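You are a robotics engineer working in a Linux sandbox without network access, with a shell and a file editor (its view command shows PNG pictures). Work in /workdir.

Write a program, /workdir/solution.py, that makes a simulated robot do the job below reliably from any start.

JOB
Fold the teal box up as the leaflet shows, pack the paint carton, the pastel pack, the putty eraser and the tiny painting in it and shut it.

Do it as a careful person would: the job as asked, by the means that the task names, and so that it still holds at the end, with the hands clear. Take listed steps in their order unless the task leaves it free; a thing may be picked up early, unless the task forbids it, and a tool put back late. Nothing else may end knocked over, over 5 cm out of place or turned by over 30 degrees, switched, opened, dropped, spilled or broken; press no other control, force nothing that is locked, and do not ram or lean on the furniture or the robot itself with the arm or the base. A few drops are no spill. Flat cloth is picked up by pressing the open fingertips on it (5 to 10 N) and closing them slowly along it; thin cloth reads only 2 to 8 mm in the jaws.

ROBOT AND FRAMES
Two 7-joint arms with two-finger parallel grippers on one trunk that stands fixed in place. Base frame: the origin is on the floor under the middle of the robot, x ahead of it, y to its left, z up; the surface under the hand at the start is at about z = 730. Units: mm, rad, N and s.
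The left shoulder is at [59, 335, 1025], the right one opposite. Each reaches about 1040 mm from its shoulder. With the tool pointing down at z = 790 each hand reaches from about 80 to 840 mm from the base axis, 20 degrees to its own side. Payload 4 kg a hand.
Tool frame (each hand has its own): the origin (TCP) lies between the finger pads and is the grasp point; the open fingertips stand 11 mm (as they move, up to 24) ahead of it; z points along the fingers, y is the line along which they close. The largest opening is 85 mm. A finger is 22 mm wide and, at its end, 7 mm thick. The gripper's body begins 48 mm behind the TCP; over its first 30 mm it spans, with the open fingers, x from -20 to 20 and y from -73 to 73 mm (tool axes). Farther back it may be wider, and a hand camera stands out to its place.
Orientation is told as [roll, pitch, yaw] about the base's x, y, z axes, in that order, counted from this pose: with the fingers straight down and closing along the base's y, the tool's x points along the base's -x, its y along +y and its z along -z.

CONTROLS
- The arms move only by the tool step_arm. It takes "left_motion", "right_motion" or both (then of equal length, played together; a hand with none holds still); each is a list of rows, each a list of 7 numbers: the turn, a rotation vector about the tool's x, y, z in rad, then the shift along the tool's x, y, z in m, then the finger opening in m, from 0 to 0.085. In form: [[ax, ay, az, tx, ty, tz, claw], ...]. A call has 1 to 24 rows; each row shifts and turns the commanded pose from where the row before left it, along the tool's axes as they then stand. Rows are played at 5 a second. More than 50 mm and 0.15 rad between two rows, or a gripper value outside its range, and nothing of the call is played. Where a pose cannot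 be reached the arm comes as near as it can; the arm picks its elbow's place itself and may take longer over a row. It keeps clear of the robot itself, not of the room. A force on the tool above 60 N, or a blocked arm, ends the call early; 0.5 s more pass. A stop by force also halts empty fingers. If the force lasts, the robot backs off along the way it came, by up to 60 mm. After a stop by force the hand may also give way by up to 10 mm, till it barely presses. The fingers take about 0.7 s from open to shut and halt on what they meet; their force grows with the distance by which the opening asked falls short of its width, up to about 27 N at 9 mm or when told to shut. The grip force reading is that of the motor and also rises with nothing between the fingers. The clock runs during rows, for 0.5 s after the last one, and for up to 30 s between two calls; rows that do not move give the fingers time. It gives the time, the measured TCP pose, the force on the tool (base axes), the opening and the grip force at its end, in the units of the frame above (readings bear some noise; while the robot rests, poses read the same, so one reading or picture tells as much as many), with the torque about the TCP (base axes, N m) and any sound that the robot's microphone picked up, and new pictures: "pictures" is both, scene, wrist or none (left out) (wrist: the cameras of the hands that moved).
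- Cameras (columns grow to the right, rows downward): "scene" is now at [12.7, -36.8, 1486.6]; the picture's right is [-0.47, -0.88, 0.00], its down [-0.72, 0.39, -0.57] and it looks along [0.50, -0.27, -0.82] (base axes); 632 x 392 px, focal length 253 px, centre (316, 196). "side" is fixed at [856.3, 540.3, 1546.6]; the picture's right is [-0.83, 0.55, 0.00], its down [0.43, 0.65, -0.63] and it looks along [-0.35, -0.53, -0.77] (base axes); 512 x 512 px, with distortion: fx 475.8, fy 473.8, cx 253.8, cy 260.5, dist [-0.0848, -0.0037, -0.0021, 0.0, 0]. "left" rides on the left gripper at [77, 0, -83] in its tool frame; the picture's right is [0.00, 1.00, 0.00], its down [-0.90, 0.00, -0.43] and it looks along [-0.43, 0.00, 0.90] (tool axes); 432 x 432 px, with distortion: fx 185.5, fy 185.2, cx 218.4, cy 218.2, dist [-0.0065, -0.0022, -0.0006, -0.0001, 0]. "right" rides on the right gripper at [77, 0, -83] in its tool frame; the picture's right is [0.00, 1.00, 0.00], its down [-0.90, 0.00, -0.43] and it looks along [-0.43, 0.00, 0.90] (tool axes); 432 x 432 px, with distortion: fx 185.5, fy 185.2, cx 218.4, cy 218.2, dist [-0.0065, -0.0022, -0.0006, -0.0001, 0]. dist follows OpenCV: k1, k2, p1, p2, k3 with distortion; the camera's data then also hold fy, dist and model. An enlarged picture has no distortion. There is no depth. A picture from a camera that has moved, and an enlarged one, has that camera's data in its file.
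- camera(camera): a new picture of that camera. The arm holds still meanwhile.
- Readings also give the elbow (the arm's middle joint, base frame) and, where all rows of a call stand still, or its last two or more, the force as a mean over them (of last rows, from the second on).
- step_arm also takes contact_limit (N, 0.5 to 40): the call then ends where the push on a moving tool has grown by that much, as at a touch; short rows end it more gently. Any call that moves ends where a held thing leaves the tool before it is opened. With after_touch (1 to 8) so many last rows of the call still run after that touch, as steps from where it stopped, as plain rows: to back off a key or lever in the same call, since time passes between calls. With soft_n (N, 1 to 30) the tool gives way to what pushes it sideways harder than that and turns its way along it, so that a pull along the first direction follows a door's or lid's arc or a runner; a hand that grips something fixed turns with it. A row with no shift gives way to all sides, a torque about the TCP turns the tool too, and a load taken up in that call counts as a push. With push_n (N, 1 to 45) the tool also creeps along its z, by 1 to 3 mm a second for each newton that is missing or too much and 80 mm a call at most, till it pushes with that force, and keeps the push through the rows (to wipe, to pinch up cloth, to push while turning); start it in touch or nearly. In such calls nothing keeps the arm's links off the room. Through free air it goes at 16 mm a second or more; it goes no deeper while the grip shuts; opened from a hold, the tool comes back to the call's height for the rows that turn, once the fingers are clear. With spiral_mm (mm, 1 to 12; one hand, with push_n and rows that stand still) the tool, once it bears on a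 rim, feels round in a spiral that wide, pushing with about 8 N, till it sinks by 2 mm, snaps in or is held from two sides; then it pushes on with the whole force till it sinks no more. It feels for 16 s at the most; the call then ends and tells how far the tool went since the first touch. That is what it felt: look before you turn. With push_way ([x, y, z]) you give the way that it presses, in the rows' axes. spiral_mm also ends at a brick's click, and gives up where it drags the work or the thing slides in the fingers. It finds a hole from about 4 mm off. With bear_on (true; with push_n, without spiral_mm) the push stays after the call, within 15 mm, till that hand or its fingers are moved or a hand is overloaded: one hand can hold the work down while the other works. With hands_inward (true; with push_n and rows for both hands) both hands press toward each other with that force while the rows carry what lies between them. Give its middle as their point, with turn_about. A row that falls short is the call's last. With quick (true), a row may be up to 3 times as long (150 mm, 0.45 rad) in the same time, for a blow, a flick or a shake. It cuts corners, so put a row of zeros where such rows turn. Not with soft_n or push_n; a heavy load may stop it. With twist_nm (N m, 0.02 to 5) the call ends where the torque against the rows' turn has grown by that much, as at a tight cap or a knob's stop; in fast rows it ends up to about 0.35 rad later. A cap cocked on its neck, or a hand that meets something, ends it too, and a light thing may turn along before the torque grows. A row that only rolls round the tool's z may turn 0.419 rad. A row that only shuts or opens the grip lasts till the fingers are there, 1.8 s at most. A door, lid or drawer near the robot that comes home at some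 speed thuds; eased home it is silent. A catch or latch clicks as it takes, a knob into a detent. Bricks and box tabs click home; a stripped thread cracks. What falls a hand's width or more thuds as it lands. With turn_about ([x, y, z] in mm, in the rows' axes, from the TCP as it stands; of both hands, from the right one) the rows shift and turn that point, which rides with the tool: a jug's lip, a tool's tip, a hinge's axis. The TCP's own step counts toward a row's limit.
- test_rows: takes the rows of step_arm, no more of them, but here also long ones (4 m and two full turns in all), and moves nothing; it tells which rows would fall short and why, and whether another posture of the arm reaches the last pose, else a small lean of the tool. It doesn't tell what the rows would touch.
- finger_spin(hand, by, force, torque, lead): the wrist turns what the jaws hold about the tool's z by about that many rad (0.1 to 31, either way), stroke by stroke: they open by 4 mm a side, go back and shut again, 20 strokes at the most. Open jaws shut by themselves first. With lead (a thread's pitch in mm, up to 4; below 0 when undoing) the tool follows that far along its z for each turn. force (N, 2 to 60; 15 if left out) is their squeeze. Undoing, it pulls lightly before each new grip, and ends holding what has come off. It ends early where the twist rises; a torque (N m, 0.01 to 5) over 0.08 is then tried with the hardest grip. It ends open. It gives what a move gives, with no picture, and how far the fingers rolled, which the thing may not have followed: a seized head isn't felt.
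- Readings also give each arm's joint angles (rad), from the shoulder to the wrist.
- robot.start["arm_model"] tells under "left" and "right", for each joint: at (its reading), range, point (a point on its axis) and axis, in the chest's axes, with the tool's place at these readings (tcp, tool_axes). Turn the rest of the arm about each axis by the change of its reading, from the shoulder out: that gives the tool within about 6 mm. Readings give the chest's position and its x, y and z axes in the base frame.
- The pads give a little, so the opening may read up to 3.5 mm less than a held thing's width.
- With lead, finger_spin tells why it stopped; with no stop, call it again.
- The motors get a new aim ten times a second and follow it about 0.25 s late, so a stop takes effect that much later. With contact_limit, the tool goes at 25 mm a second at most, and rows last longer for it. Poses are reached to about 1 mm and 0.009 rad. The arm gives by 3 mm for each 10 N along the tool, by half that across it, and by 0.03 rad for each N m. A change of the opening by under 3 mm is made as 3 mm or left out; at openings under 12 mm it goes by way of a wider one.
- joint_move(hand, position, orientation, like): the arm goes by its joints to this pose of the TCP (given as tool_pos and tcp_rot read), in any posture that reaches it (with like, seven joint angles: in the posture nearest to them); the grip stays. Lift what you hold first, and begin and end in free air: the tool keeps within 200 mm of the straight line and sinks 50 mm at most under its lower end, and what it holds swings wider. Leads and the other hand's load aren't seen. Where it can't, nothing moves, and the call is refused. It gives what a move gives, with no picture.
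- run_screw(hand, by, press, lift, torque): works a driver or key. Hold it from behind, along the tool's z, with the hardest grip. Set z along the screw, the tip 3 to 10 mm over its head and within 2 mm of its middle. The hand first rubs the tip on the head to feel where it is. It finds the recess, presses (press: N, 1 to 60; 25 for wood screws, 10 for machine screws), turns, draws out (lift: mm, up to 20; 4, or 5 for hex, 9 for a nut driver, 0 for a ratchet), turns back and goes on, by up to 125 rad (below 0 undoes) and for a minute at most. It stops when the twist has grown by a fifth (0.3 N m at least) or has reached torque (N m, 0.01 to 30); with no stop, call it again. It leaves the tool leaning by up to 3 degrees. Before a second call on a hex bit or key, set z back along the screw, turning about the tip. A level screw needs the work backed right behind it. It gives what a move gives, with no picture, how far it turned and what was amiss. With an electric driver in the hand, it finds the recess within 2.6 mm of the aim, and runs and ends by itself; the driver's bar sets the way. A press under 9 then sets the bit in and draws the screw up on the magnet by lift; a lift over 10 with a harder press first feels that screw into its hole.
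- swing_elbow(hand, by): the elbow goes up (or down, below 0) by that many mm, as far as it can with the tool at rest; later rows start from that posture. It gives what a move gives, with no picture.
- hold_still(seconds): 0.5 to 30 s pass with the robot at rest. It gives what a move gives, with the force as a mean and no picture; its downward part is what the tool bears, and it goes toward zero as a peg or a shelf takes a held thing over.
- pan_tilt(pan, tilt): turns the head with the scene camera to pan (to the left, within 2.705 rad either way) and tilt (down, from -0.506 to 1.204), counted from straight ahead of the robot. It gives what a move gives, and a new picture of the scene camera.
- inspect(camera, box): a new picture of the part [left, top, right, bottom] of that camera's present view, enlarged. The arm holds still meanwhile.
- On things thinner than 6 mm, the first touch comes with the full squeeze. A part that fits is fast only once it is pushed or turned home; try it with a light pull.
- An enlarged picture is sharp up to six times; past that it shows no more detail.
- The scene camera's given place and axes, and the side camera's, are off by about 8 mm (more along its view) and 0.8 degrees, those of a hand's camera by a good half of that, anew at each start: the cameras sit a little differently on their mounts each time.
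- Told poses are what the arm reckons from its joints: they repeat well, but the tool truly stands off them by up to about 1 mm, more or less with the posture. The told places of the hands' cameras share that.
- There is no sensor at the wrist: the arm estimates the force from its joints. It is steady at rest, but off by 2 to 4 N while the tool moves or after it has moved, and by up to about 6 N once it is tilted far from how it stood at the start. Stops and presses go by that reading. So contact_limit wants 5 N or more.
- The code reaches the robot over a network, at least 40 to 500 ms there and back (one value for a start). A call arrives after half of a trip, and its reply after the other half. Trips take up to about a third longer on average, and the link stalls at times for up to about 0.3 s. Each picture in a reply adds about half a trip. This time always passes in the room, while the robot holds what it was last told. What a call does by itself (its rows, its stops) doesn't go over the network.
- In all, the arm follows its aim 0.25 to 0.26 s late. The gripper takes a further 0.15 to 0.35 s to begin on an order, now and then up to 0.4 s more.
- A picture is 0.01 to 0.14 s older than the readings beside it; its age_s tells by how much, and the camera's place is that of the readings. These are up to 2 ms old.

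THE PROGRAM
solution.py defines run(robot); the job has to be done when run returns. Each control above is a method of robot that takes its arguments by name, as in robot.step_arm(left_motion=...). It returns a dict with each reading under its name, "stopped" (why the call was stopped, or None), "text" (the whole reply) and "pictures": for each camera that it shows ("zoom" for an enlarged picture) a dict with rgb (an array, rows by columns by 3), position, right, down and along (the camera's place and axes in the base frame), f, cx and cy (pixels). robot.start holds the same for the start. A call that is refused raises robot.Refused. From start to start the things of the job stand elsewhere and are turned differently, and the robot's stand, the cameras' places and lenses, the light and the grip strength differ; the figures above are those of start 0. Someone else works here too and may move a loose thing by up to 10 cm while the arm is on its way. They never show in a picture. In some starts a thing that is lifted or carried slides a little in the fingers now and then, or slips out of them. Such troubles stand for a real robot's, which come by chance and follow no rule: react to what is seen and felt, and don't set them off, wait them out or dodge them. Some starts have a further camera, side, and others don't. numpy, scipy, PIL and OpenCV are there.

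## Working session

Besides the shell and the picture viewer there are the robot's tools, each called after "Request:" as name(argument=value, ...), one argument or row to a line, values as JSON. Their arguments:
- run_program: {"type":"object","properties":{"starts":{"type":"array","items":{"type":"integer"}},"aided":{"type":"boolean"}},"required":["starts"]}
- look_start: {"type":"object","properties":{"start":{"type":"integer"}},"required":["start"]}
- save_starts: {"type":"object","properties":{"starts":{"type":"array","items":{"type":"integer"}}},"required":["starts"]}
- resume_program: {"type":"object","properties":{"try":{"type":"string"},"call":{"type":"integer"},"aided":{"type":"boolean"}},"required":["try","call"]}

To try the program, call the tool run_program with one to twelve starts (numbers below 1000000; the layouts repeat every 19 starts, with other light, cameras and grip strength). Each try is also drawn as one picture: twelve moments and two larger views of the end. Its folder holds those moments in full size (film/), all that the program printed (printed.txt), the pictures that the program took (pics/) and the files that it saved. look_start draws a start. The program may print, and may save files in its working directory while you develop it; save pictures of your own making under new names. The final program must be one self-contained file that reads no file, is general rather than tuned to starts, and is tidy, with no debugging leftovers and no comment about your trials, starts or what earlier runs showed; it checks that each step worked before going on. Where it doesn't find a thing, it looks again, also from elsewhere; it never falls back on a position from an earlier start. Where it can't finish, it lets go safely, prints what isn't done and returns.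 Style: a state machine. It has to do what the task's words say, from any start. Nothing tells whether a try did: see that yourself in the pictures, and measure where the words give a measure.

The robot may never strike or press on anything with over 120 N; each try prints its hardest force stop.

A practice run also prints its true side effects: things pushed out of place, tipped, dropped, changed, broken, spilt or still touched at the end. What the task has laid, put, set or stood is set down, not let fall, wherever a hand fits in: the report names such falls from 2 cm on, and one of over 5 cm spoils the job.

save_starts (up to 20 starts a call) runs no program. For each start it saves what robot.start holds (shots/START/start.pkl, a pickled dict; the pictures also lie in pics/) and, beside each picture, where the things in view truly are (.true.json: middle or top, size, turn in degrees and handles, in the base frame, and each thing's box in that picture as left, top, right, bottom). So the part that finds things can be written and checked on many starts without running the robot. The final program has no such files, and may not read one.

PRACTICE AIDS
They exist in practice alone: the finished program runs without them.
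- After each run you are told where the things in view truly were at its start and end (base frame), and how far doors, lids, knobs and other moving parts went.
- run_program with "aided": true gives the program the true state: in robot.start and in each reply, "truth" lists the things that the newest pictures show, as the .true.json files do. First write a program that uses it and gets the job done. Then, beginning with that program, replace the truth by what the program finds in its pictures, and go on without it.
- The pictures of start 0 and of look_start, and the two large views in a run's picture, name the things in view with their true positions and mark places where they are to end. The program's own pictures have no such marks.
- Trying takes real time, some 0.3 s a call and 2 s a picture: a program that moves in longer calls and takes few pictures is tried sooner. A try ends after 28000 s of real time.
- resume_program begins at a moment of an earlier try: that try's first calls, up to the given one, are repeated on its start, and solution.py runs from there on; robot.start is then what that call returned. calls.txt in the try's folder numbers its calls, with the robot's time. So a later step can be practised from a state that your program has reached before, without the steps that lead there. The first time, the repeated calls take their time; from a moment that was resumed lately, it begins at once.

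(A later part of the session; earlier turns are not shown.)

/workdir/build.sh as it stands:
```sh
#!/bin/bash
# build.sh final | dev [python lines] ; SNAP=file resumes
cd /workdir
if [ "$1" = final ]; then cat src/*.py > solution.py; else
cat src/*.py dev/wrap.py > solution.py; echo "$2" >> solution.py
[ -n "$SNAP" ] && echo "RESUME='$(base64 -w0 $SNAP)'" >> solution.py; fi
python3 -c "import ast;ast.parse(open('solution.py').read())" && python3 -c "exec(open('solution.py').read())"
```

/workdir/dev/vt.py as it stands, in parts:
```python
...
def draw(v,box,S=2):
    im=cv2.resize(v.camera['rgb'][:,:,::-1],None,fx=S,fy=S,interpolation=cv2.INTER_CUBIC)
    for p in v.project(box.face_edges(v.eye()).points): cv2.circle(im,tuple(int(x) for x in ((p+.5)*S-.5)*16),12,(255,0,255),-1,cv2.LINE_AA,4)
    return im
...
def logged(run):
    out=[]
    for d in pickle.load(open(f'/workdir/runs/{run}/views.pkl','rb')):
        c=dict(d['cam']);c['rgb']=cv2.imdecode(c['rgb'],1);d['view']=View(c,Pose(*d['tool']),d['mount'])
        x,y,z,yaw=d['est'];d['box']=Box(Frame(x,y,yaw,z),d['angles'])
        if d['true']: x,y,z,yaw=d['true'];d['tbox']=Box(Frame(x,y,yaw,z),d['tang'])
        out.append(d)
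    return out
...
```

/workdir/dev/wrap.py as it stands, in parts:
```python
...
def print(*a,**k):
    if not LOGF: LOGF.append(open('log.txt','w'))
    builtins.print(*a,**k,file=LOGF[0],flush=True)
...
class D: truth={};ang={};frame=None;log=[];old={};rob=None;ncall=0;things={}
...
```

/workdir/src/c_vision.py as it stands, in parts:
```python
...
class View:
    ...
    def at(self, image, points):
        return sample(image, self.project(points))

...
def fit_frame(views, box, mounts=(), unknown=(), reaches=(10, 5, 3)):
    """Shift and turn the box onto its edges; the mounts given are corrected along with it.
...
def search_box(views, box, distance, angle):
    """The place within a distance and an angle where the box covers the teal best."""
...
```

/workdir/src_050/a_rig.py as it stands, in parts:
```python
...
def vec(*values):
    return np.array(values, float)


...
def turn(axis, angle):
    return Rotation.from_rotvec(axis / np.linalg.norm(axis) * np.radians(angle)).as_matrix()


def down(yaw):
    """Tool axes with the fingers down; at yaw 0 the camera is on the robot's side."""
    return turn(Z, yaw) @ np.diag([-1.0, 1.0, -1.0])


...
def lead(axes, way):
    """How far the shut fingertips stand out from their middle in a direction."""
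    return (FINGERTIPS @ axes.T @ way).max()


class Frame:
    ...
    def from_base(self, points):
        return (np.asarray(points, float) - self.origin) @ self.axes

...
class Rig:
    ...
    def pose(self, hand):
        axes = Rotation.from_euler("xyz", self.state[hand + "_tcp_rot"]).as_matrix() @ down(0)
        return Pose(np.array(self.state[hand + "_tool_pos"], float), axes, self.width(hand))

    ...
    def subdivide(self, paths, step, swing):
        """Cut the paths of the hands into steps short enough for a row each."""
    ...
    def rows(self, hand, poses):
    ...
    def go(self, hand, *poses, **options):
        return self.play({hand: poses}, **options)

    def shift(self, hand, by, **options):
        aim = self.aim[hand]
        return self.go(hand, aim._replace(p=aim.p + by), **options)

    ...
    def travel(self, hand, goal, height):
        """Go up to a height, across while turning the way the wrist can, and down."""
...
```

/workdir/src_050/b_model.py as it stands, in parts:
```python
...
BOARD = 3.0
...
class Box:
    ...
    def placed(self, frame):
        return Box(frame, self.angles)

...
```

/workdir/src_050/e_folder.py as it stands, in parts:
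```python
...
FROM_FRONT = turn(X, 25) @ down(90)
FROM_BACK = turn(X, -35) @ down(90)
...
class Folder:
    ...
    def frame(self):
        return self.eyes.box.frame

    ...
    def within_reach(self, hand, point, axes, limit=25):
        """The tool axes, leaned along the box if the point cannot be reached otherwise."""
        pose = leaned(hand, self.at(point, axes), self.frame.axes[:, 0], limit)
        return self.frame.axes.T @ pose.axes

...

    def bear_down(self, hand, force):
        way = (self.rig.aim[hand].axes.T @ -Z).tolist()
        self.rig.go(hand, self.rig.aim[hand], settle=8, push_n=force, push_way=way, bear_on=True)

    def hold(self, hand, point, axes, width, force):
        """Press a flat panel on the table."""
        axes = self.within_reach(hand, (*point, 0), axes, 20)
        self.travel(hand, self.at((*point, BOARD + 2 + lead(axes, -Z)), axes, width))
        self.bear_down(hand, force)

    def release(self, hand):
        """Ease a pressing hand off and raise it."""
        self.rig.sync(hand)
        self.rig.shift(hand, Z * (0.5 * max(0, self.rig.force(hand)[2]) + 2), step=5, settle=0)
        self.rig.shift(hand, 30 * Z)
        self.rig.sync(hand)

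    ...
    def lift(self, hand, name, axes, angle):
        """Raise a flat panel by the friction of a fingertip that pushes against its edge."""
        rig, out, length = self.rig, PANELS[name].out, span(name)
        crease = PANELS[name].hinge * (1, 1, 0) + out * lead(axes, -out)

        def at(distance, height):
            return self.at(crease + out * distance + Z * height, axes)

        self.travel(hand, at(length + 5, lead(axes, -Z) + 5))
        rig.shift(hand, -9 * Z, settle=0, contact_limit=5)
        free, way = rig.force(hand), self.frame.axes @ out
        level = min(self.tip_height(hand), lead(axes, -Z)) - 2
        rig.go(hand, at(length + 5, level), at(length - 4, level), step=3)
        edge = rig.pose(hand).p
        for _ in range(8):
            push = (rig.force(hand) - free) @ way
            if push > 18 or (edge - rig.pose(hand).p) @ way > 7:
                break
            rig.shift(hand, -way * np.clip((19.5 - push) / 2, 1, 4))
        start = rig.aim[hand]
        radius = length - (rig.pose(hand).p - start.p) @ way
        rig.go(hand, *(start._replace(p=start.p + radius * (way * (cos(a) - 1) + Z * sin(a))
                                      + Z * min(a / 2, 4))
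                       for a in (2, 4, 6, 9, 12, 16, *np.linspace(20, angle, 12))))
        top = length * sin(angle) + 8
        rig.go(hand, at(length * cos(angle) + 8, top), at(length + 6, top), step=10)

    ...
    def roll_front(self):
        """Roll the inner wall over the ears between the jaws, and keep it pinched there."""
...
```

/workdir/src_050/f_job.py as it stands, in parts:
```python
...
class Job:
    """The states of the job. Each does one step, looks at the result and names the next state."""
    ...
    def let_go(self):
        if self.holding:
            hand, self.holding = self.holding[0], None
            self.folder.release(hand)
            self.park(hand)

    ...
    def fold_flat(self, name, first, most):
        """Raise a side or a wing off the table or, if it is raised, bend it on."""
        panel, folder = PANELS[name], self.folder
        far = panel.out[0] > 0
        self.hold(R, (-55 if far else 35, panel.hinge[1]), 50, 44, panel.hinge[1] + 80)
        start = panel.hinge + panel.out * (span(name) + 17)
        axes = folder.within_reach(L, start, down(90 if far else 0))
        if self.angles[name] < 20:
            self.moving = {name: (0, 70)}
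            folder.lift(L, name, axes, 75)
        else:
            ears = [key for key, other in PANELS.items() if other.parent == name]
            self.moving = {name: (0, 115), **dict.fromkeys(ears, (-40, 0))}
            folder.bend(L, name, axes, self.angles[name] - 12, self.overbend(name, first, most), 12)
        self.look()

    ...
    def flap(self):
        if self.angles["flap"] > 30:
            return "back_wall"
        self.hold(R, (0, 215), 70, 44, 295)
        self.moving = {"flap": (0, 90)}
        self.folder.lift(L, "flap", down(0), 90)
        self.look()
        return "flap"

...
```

```bash
cd /workdir && cat > dev/t1.py <<'E'
exec(open('dev/vt.py').read())
lg=logged('051_start39');print([(d['call'],d['hand'][0],np.round(d['true'],0).tolist() if d['true'] else None) for d in lg[:16]])
for k in (0,4,8,12):
    views=[d['view'] for d in lg[k:k+4]]
    m={L:np.zeros(6),R:np.zeros(6)}
    for d in lg[k:k+4]: d['view'].mount=m[d['hand']]
    b=search_box(views,lg[k]['box'],200,180);b2,sh=fit_frame(views,b,list(m.values()))
    print(k,lg[k]['est'],b.frame.origin,b.frame.yaw,b2.frame.origin,b2.frame.yaw,sh)
d=[x for x in lg if x['call']==70][0]
ims=[draw(x['view'],x.get('tbox',x['box']),1) for x in lg[:4]]+[draw(d['view'],d['box'],1),draw(d['view'],d['tbox'],1)]
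cv2.imwrite('/tmp/a.png',np.vstack([np.hstack(ims[:3]),np.hstack(ims[3:])]))
E
python3 dev/t1.py; head -32 runs/051_start50/log.txt | cut -c1-200
```

```text
[(5, 'l', [501.0, 121.0, 730.0, 147.0]), (6, 'r', [501.0, 121.0, 730.0, 147.0]), (8, 'l', [501.0, 121.0, 730.0, 147.0]), (9, 'r', [501.0, 121.0, 730.0, 147.0]), (15, 'l', [501.0, 121.0, 730.0, 147.0]), (16, 'r', [501.0, 121.0, 730.0, 147.0]), (18, 'l', [501.0, 121.0, 730.0, 147.0]), (19, 'r', [501.0, 121.0, 730.0, 147.0]), (25, 'l', [501.0, 121.0, 730.0, 147.0]), (26, 'r', [501.0, 121.0, 730.0, 147.0]), (28, 'l', [501.0, 121.0, 730.0, 147.0]), (29, 'r', [501.0, 121.0, 730.0, 147.0]), (35, 'l', [501.0, 121.0, 730.0, 147.0]), (36, 'r', [501.0, 121.0, 730.0, 147.0]), (38, 'l', [501.0, 121.0, 730.0, 147.0]), (39, 'r', [501.0, 121.0, 730.0, 147.0])]
0 (np.float64(470.0), np.float64(30.0), np.float64(730.0), 0) [424.  16. 730.] -33.0 [393.01 524.55 730.  ] -30.304390039639664 0.3924581005586592
4 (np.float64(393.00936140885193), np.float64(524.5526685589609), np.float64(730.0), np.float64(-30.304390039639664)) [533.01 306.55 730.  ] -186.30439003963966 [519.85 295.2  730.  ] -180.61198741395452 0.05400192864030858
8 (np.float64(386.4092296559615), np.float64(382.8026841422251), np.float64(730.0), np.float64(-30.51418367485772)) [520.41 164.8  730.  ] 146.48581632514228 [494.09 127.89 730.  ] 147.3373442064653 0.6502923976608187
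12 (np.float64(374.5956241620489), np.float64(331.5605204244197), np.float64(730.0), np.float64(-30.736698641021363)) [500.6  125.56 730.  ] 146.26330135897865 [497.53 131.11 730.  ] 147.334044425152 0.914792899408284

== survey #0 t0 <paint  q0.87 e[-0.7  0.3] 0> <pastel q0.89 e[-1.   0.5] -0> <putty  q0.64 e[-0.7 -5. ] 3> <tiny p q0.85 e[ 1.1 -0. ] 1>
== place #28 t63
  #37 sh 0.97 mv [ 3.5 11.2] err [1.2 1.2] -0.3 |  |
== place #37 t85
  #46 sh 1.00 mv [-0.3 -0. ] err [0.5 0.3] -0.2 |  |
== place #46 t106
== sides #46 t106
  #49 sh 0.94 mv [0.5 0.1] err [1.1 0.3] -0.1 |  |
  #53 sh 0.94 mv [-0.2  0.2] err [0.5 0.4] 0.1 |  |
   lift (4.6,0.3 F-1,1) (-2.0,0.0 F4,3) (-2.5,0.1 F9,2) (-3.0,0.8 F13,0) (-3.4,1.8 F15,2) (-3.9,2.4 F17,0) (-35.8,45.3 F8,10)
  #64 sh 0.96 mv [-0.2  0.9] err [0.9 0.3] 0.1 | RS=34 | RS 30/34
== sides #64 t141
  #73 sh 0.95 mv [0.3 0.3] err [0.8 0.4] 0.1 | RS=84 | RS 83/84 RFE -0/-1 RBE -1/-1
== sides #73 t173
  #80 sh 0.96 mv [ 0.4 -0.3] err [1.3 0.4] 0.0 |  |
  #84 sh 0.97 mv [0.3 0.3] err [1.3 0.4] 0.3 |  |
   lift (4.5,0.3 F-1,2) (1.0,0.2 F10,10) (0.9,0.3 F17,12) (0.4,0.5 F18,12) (-38.1,39.2 F1,1)
  #93 sh 0.96 mv [3.7 1.5] err [1.1 0.2] 0.1 |  | LS 1/0
== sides #93 t208
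   lift (5.9,0.1 F-1,1) (1.0,0.2 F11,8) (0.8,0.3 F16,9) (-0.2,0.2 F18,9) (-39.0,39.7 F1,-1)
  #102 sh 0.96 mv [3.9 1.3] err [1.  0.5] 0.1 |  | LS 1/0
== sides #102 t226
   lift (5.7,0.2 F-0,1) (0.7,0.2 F9,10) (0.6,0.2 F16,11) (0.5,0.2 F17,12) (0.5,0.3 F19,13) (-36.0,38.2 F5,2)
  #112 sh 0.96 mv [3.1 0.9] err [0.9 0.5] 0.2 | LS=35 | LS 34/35
== sides #112 t245
  #121 sh 0.96 mv [1.1 0.2] err [0.8 0.2] 0.3 | LS=88 LFE=-18 LBE=-18 | LS 88/88 LFE -18/-18 LBE -18/-18
== sides #121 t275
== front_ears #121 t275
  #128 sh 0.93 mv [-4.2 -1.6] err [0.5 0.2] 0.2 |  |
  #132 sh 0.92 mv [0.1 0.1] err [0.6 0.5] 0.2 |  |
  #141 sh 0.91 mv [ 0.4 -0.8] err [ 1.  -0.3] 0.2 | RS=78 RFE=86 | RS 78/78 RFE 86/86
```

View /tmp/a.png

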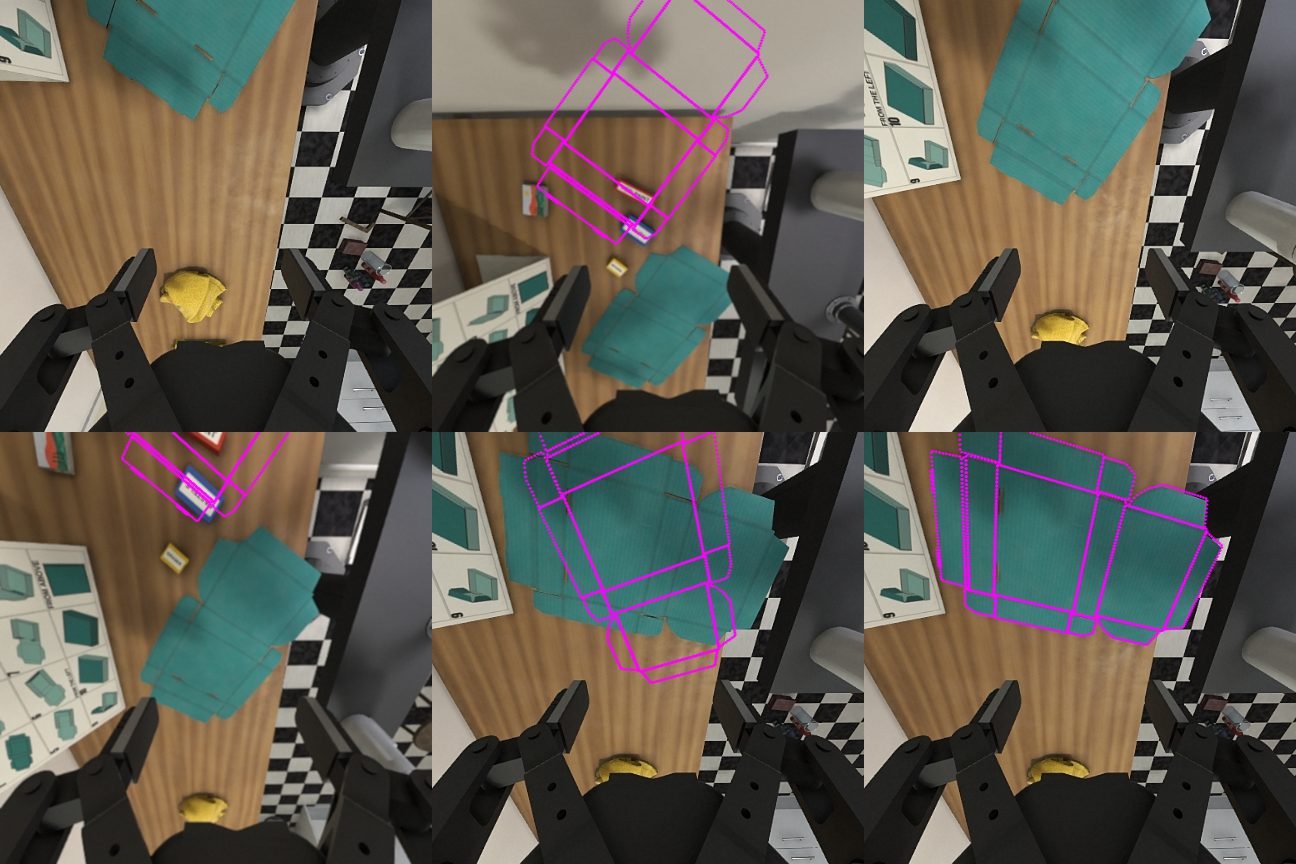

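```bash
cd /workdir && cat > dev/z3.py <<'E'
def exp(job):
    f,rig=job.folder,job.rig
    job.let_go()
    for point in ((35,205),(35,0)):
      for force,su,sv,soft in ((40,0,0,None),(40,-.4,0,None),(40,-.4,-.4,None),(40,-.7,-.6,None),(40,0,0,2)):
        D.rob.camera(camera='scene');job.eyes.box=job.eyes.box.placed(D.frame);f0=D.frame
        axes=f.within_reach(R,(*point,0),FROM_FRONT,20)
        f.travel(R,f.at((*point,BOARD+2+lead(axes,-Z)),axes,50),80)
        free=rig.force(R);w=f.frame.axes@vec(su,sv,-1);w/=np.linalg.norm(w);a0=rig.aim[R]
        try: rig.go(R,rig.aim[R],settle=10,push_n=force,push_way=(rig.aim[R].axes.T@w).tolist(),bear_on=True,**({'soft_n':soft} if soft else {}))
        except Jam as e: print('JAM')
        F=(rig.force(R)-free)@f.frame.axes;mv=(rig.pose(R).p-a0.p)@f.frame.axes
        D.rob.camera(camera='scene');b=f0.from_base(D.frame.origin)[:2]
        rot=np.degrees(Rotation.from_matrix(a0.axes.T@rig.pose(R).axes).magnitude())
        f.release(R);D.rob.camera(camera='scene')
        builtins.print(point,force,su,sv,soft,'F',F,'tip',mv,f'rot{rot:.1f}','box',b,'after',f0.from_base(D.frame.origin)[:2])
    return 'done'
Job.wings=exp
E
SNAP=runs/046_start38/snap_0263_wings.bin ./build.sh dev "$(cat dev/z3.py)"
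```

```text
(no output)
```

Request:
resume_program(
  try="046_start38",
  call=263,
  aided=true,
)

```text
start 38: the program ran to its end; ended at 823 s after 82 calls; force stops 0; side effects: none; picture: runs/052_start38/film.png
truly, at the start (base frame, mm): teal box middle [501.0, 105.0, 731.0], turned -13.0 degrees; paint carton middle [368.0, -324.0, 740.0], turned 117.0 degrees; teal box inside top [501.0, 107.0, 733.0], turned -13.0 degrees; pastel pack middle [537.0, -263.0, 739.0], turned 101.0 degrees; putty eraser middle [642.0, -262.0, 738.0], turned -108.0 degrees; tiny painting middle [593.0, -140.0, 738.0], turned -158.0 degrees; teal box front wall middle [478.0, 2.0, 731.0], turned to -0.0 degrees (shut 90.0, open 0.0); teal box left side middle [378.0, 132.0, 731.0], turned to 0.0 degrees (shut 90.0, open 0.0); teal box wall top middle [472.0, -25.0, 731.0], turned to -0.0 degrees (shut 90.0, open 0.0); teal box left front ear middle [355.0, 28.0, 731.0], turned to -0.0 degrees (shut 90.0, open 0.0); teal box inner wall middle [466.0, -51.0, 731.0], turned to 0.0 degrees (shut 90.0, open 0.0); teal box back wall middle [524.0, 208.0, 731.0], turned to -0.0 degrees (shut 90.0, open 0.0); teal box right side middle [624.0, 78.0, 731.0], turned to 0.0 degrees (shut 90.0, open 0.0); teal box left back ear middle [401.0, 235.0, 731.0], turned to 0.0 degrees (shut 90.0, open 0.0); teal box right front ear middle [600.0, -27.0, 731.0], turned to -0.0 degrees (shut 90.0, open 0.0); teal box right back ear middle [646.0, 181.0, 731.0], turned to 0.0 degrees (shut 90.0, open 0.0)
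truly, at the end (base frame, mm): teal box middle [437.0, 37.0, 731.0], turned 0.0 degrees; paint carton middle [368.0, -324.0, 740.0], turned 117.0 degrees; teal box inside top [437.0, 39.0, 733.0], turned 0.0 degrees; pastel pack middle [537.0, -263.0, 739.0], turned 101.0 degrees; putty eraser middle [642.0, -262.0, 738.0], turned -108.0 degrees; tiny painting middle [593.0, -140.0, 738.0], turned -158.0 degrees; teal box right side middle [539.0, 37.0, 756.0], turned to 89.1 degrees (shut 90.0, open 0.0); teal box wall top middle [437.0, -41.0, 780.0], turned to 88.5 degrees (shut 90.0, open 0.0); teal box right front ear middle [509.0, -42.0, 756.0], turned to 89.6 degrees (shut 90.0, open 0.0); teal box inner wall middle [437.0, -37.0, 756.0], turned to 90.6 degrees (shut 90.0, open 0.0); teal box front wall middle [437.0, -44.0, 756.0], turned to 89.4 degrees (shut 90.0, open 0.0); teal box right back ear middle [513.0, 116.0, 756.0], turned to 87.3 degrees (shut 90.0, open 0.0); teal box back wall middle [438.0, 143.0, 732.0], turned to 0.0 degrees (shut 90.0, open 0.0); teal box left side middle [335.0, 38.0, 756.0], turned to 89.1 degrees (shut 90.0, open 0.0); teal box left back ear middle [363.0, 117.0, 756.0], turned to 87.7 degrees (shut 90.0, open 0.0); teal box lid middle [439.0, 244.0, 732.0], turned to -0.0 degrees (shut 90.0, open 0.0)
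truly, parts that move: teal box front wall turns from 90 (shut) to 0 (open) degrees: -0 at the start, -0 to 89.4 on the way, 89.4 at the end; teal box left side turns from 90 (shut) to 0 (open) degrees: 0 at the start, 0 to 89.1 on the way, 89.1 at the end; teal box wall top turns from 90 (shut) to 0 (open) degrees: -0 at the start, -0 to 88.7 on the way, 88.5 at the end; teal box left front ear turns from 90 (shut) to 0 (open) degrees: -0 at the start, -0 to -0 on the way, -0 at the end; teal box inner wall turns from 90 (shut) to 0 (open) degrees: 0 at the start, 0 to 90.6 on the way, 90.6 at the end; teal box back wall turns from 90 (shut) to 0 (open) degrees: -0 at the start, -0.2 to 0.1 on the way, 0 at the end; teal box right side turns from 90 (shut) to 0 (open) degrees: 0 at the start, 0 to 89.1 on the way, 89.1 at the end; teal box left back ear turns from 90 (shut) to 0 (open) degrees: 0 at the start, 0 to 87.9 on the way, 87.7 at the end
(35, 205) 40 0 0 None F [ -7.7 -14.3  38.4] tip [ 0.3  2.2 -4.3] rot1.3 box [0.4 1.2] after [1.  3.2]
(35, 205) 40 -0.4 0 None F [  3.7 -10.   40.5] tip [-3.7  0.6 -4.6] rot2.5 box [0. 0.] after [-4.6 -0.5]
(35, 205) 40 -0.4 -0.4 None F [ 2.2 -2.2  1.5] tip [-4.9 -2.1 -2.1] rot3.5 box [ 0.1 -0.2] after [-0.4 -0.3]
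(35, 205) 40 -0.7 -0.6 None F [-0.6 -1.7  2.6] tip [-14.4 -10.9  -2. ] rot3.7 box [-5.5 -8.5] after [-5.5 -8.5]
(35, 205) 40 0 0 2 F [-0.5 -1.9 37.4] tip [ 1.5  1.3 -3.8] rot1.2 box [0.  0.7] after [-1.  -1.2]
(35, 0) 40 0 0 None F [-4.2 -9.5 37.3] tip [ 2.2  0.1 -4.2] rot0.8 box [0.  0.2] after [0.8 0.6]
(35, 0) 40 -0.4 0 None F [ 0.3 -6.1 35.8] tip [-2.9  0.9 -4.3] rot1.6 box [0. 0.] after [-2.2 -0.4]
(35, 0) 40 -0.4 -0.4 None F [ 2.2  6.9 37.7] tip [-4.2 -0.7 -4.5] rot2.8 box [-0.  -0.2] after [-4.9 -6.9]
(35, 0) 40 -0.7 -0.6 None F [11.1 12.  34.4] tip [-10.   -5.5  -5. ] rot3.4 box [-2.4 -3.4] after [ -9.3 -11. ]
(35, 0) 40 0 0 2 F [ 0.1 -0.5 40.4] tip [ 3.6  1.  -4.5] rot2.0 box [0. 0.] after [-2.  -1.2]
END done #345 t822 FW=89 LS=89 WT=88 LFE=90 IW=91 BW=0 RS=89 LBE=88 RFE=90 RBE=87 LWg=1 FL=0 LID=-0 RWg=92 | survey1 place2 sides5 front_ears5 front_wall3 back_ears3 wings3 | stops 2
```

```bash
cd /workdir && python3 - <<'E'
p='src/e_folder.py';s=open(p).read()
a=s.index("    def bear_down(");b=s.index("    def hold(")
s=s[:a]+'''    def bear_down(self, hand, force):
        """Keep pressing straight down, giving way sideways so as not to drag the box."""
        way = (self.rig.aim[hand].axes.T @ -Z).tolist()
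        self.rig.go(hand, self.rig.aim[hand], settle=10, push_n=force, push_way=way, soft_n=2,
                    bear_on=True)

'''+s[b:]
s=s.replace("lead(axes, -Z)) - 2\n","lead(axes, -Z)) - 1\n")
s=s.replace('''            push = (rig.force(hand) - free) @ way
            if push > 18 or (edge - rig.pose(hand).p) @ way > 7:
                break
            rig.shift(hand, -way * np.clip((19.5 - push) / 2, 1, 4))
''','''            push, _, weight = (rig.force(hand) - free) @ np.array([way, way, Z]).T
            if push - 0.45 * max(weight, 0) > 17 or (edge - rig.pose(hand).p) @ way > 12:
                break
            rig.shift(hand, -way * np.clip((19.5 - push) / 2, 1, 4) + Z * np.clip(weight / 3, 0, 3))
''')
s=s.replace("push, _, weight = (rig.force(hand) - free) @ np.array([way, way, Z]).T","push, weight = np.array([way, Z]) @ (rig.force(hand) - free)")
open(p,'w').write(s)
p='src/f_job.py';s=open(p).read()
s=s.replace(", 50, 44, ",", 50, 42, ").replace("70, 44, 295","70, 42, 295")
open(p,'w').write(s)
E
cat > dev/z4.py <<'E'
def exp(job):
    f,rig=job.folder,job.rig
    f.roll_front();f.release(L);rig.go(L,f.at((-30,50,110),FROM_BACK))
    first=True
    for name,axes in (('Y24',turn(Y,-24)@down(0)),('Y30',turn(Y,-30)@down(0)),('D20',turn(X+Y,-20)@down(45)),('D25',turn(X+Y,-25)@down(45)),('D30',turn(X+Y,-30)@down(45)),('D35',turn(X+Y,-35)@down(45))):
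        out=[]
        for u in (-80,-60,-40,-20,0):
            st=rig.subdivide({L:[f.at((-100,0,110),axes),f.at((u,-77,85),axes),f.at((u,-77,55),axes)]},48,8.5)
            r=D.rob._r.test_rows(left_motion=rig.rows(L,[s[L] for s in st])[:24])
            if first or (name=='Y24' and u==0): builtins.print(list(r),r['text'][:400]);first=False
            out.append('short' if 'other arm' in r['text'] else 'ok')
        builtins.print(name,axes[:,2],out)
    return 'done'
Job.front_wall=exp
E
SNAP=runs/051_start39/snap_0286_front_wall.bin ./build.sh dev "$(cat dev/z4.py)"
```

```text
(no output)
```

```bash
cd /workdir && sed -i 's/    f.roll_front();f.release/    ready=f.at((0,-190,130),down(180));f.travel(R,ready);rig.take_posture(R,ready,FRONT_POSTURE);f.roll_front();f.release/' dev/z4.py && SNAP=runs/051_start39/snap_0286_front_wall.bin ./build.sh dev "$(cat dev/z4.py)"
```

```text
(no output)
```

Request:
resume_program(
  try="051_start39",
  call=286,
  aided=true,
)

```text
start 39: the program ran to its end; ended at 707 s after 41 calls; force stops 1, the hardest at 60 N; side effects: set box front is still touched; set box inner is still touched; picture: runs/053_start39/film.png
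truly, at the start (base frame, mm): teal box middle [501.0, 121.0, 731.0], turned 147.0 degrees; paint carton middle [511.0, -327.0, 740.0], turned 153.0 degrees; teal box inside top [500.0, 120.0, 733.0], turned 147.0 degrees; pastel pack middle [509.0, -236.0, 739.0], turned -37.0 degrees; putty eraser middle [564.0, -136.0, 738.0], turned 138.0 degrees; tiny painting middle [748.0, -311.0, 738.0], turned -100.0 degrees; teal box front wall middle [559.0, 210.0, 731.0], turned to -0.0 degrees (shut 90.0, open 0.0); teal box wall top middle [573.0, 233.0, 731.0], turned to -0.0 degrees (shut 90.0, open 0.0); teal box inner wall middle [588.0, 256.0, 731.0], turned to -0.0 degrees (shut 90.0, open 0.0); teal box right side middle [396.0, 189.0, 731.0], turned to 0.0 degrees (shut 90.0, open 0.0); teal box left side middle [607.0, 53.0, 731.0], turned to 0.0 degrees (shut 90.0, open 0.0); teal box left lid wing middle [485.0, -117.0, 731.0], turned to 0.0 degrees (shut 90.0, open 0.0); teal box right front ear middle [454.0, 280.0, 731.0], turned to -0.0 degrees (shut 90.0, open 0.0); teal box back wall middle [444.0, 32.0, 731.0], turned to -0.0 degrees (shut 90.0, open 0.0); teal box left front ear middle [665.0, 144.0, 731.0], turned to -0.0 degrees (shut 90.0, open 0.0); teal box lid flap middle [338.0, -133.0, 731.0], turned to 0.0 degrees (shut 90.0, open 0.0)
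truly, at the end (base frame, mm): teal box middle [490.0, 107.0, 732.0], turned 0.0 degrees; paint carton middle [511.0, -327.0, 740.0], turned 153.0 degrees; teal box inside top [490.0, 109.0, 733.0], turned 0.0 degrees; pastel pack middle [509.0, -236.0, 739.0], turned -37.0 degrees; putty eraser middle [564.0, -136.0, 738.0], turned 138.0 degrees; tiny painting middle [748.0, -311.0, 738.0], turned -100.0 degrees; teal box right front ear middle [562.0, 28.0, 757.0], turned to 90.0 degrees (shut 90.0, open 0.0); teal box wall top middle [489.0, 29.0, 781.0], turned to 59.4 degrees (shut 90.0, open 0.0); teal box inner wall middle [489.0, 32.0, 759.0], turned to 120.0 degrees (shut 90.0, open 0.0); teal box front wall middle [489.0, 25.0, 756.0], turned to 90.5 degrees (shut 90.0, open 0.0); teal box right side middle [592.0, 106.0, 756.0], turned to 87.9 degrees (shut 90.0, open 0.0); teal box left front ear middle [416.0, 29.0, 757.0], turned to 90.0 degrees (shut 90.0, open 0.0); teal box left back ear middle [382.0, 212.0, 755.0], turned to -13.0 degrees (shut 90.0, open 0.0); teal box back wall middle [490.0, 213.0, 732.0], turned to -0.1 degrees (shut 90.0, open 0.0); teal box left side middle [387.0, 107.0, 756.0], turned to 87.9 degrees (shut 90.0, open 0.0); teal box right back ear middle [595.0, 211.0, 755.0], turned to -5.8 degrees (shut 90.0, open 0.0)
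truly, parts that move: teal box front wall turns from 90 (shut) to 0 (open) degrees: -0 at the start, -0.2 to 90.7 on the way, 90.5 at the end; teal box wall top turns from 90 (shut) to 0 (open) degrees: -0 at the start, -0 to 59.4 on the way, 59.4 at the end; teal box inner wall turns from 90 (shut) to 0 (open) degrees: -0 at the start, -0 to 125.5 on the way, 120 at the end; teal box right side turns from 90 (shut) to 0 (open) degrees: 0 at the start, -0.1 to 142.2 on the way, 87.9 at the end; teal box left side turns from 90 (shut) to 0 (open) degrees: 0 at the start, -0.2 to 146.1 on the way, 87.9 at the end; teal box left lid wing turns from 90 (shut) to 0 (open) degrees: 0 at the start, 0 to 0.2 on the way, 0.2 at the end; teal box right front ear turns from 90 (shut) to 0 (open) degrees: -0 at the start, -17.3 to 143.4 on the way, 90 at the end; teal box back wall turns from 90 (shut) to 0 (open) degrees: -0 at the start, -0.1 to 0.4 on the way, -0.1 at the end
['stopped', 'text', 'every row is in reach', 'truth', 'pictures'] every row is in reach
['stopped', 'text', 'left hand would fall short', 'truth', 'pictures'] left hand would fall short: row 16 (row 16: the arm would meet the other arm; short by 43.0 mm and 0.0 rad; no clear posture reaches the last pose from here; it does with the tool turned by [-0.244, 0.0, -0.105] rad about the base axes)
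Y24 [ 0.4  0.  -0.9] ['ok', 'short', 'short', 'short', 'short']
Y30 [ 0.5  0.  -0.9] ['ok', 'ok', 'ok', 'short', 'short']
D20 [ 0.2 -0.2 -0.9] ['ok', 'ok', 'ok', 'ok', 'ok']
D25 [ 0.3 -0.3 -0.9] ['ok', 'ok', 'ok', 'ok', 'ok']
D30 [ 0.4 -0.4 -0.9] ['ok', 'ok', 'ok', 'ok', 'ok']
D35 [ 0.4 -0.4 -0.8] ['ok', 'ok', 'ok', 'ok', 'ok']
END done #297 t701 FW=91 WT=51 IW=125 RS=87 LS=87 LWg=0 RFE=90 BW=0 LFE=90 FL=0 LID=-0 LBE=-13 RWg=0 RBE=-6 | survey5 place5 sides7 recover1 front_ears5 front_wall3 | stops 0
```

```bash
cd /workdir; ls; ls src dev; wc -l src/*; cat build.sh
```

```text
build.sh
dev
info.py
info2.py
mont.py
pics
rect.py
runs
shots
solution.py
src
src_050
start0
dev:
e1.py
e10.py
e11.py
e12.py
e13.py
e14.py
e15.py
e16.py
e17.py
e18.py
e2.py
e3.py
e4.py
e5.py
e6.py
e7.py
e8.py
e9.py
kin.py
lib0.py
lib1.py
lib2.py
lib2_ok.py
t1.py
t2.py
t3.py
vt.py
wrap.py
x1.py
y1.py
z1.py
z2.py
z3.py
z4.py

src:
a_rig.py
b_model.py
c_vision.py
d_room.py
e_folder.py
e_packer.py
f_job.py
  267 src/a_rig.py
  147 src/b_model.py
  264 src/c_vision.py
  159 src/d_room.py
  316 src/e_folder.py
   92 src/e_packer.py
  429 src/f_job.py
 1674 total
#!/bin/bash
# build.sh final | dev [python lines] ; SNAP=file resumes
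cd /workdir
if [ "$1" = final ]; then cat src/*.py > solution.py; else
cat src/*.py dev/wrap.py > solution.py; echo "$2" >> solution.py
[ -n "$SNAP" ] && echo "RESUME='$(base64 -w0 $SNAP)'" >> solution.py; fi
python3 -c "import ast;ast.parse(open('solution.py').read())" && python3 -c "exec(open('solution.py').read())"
```

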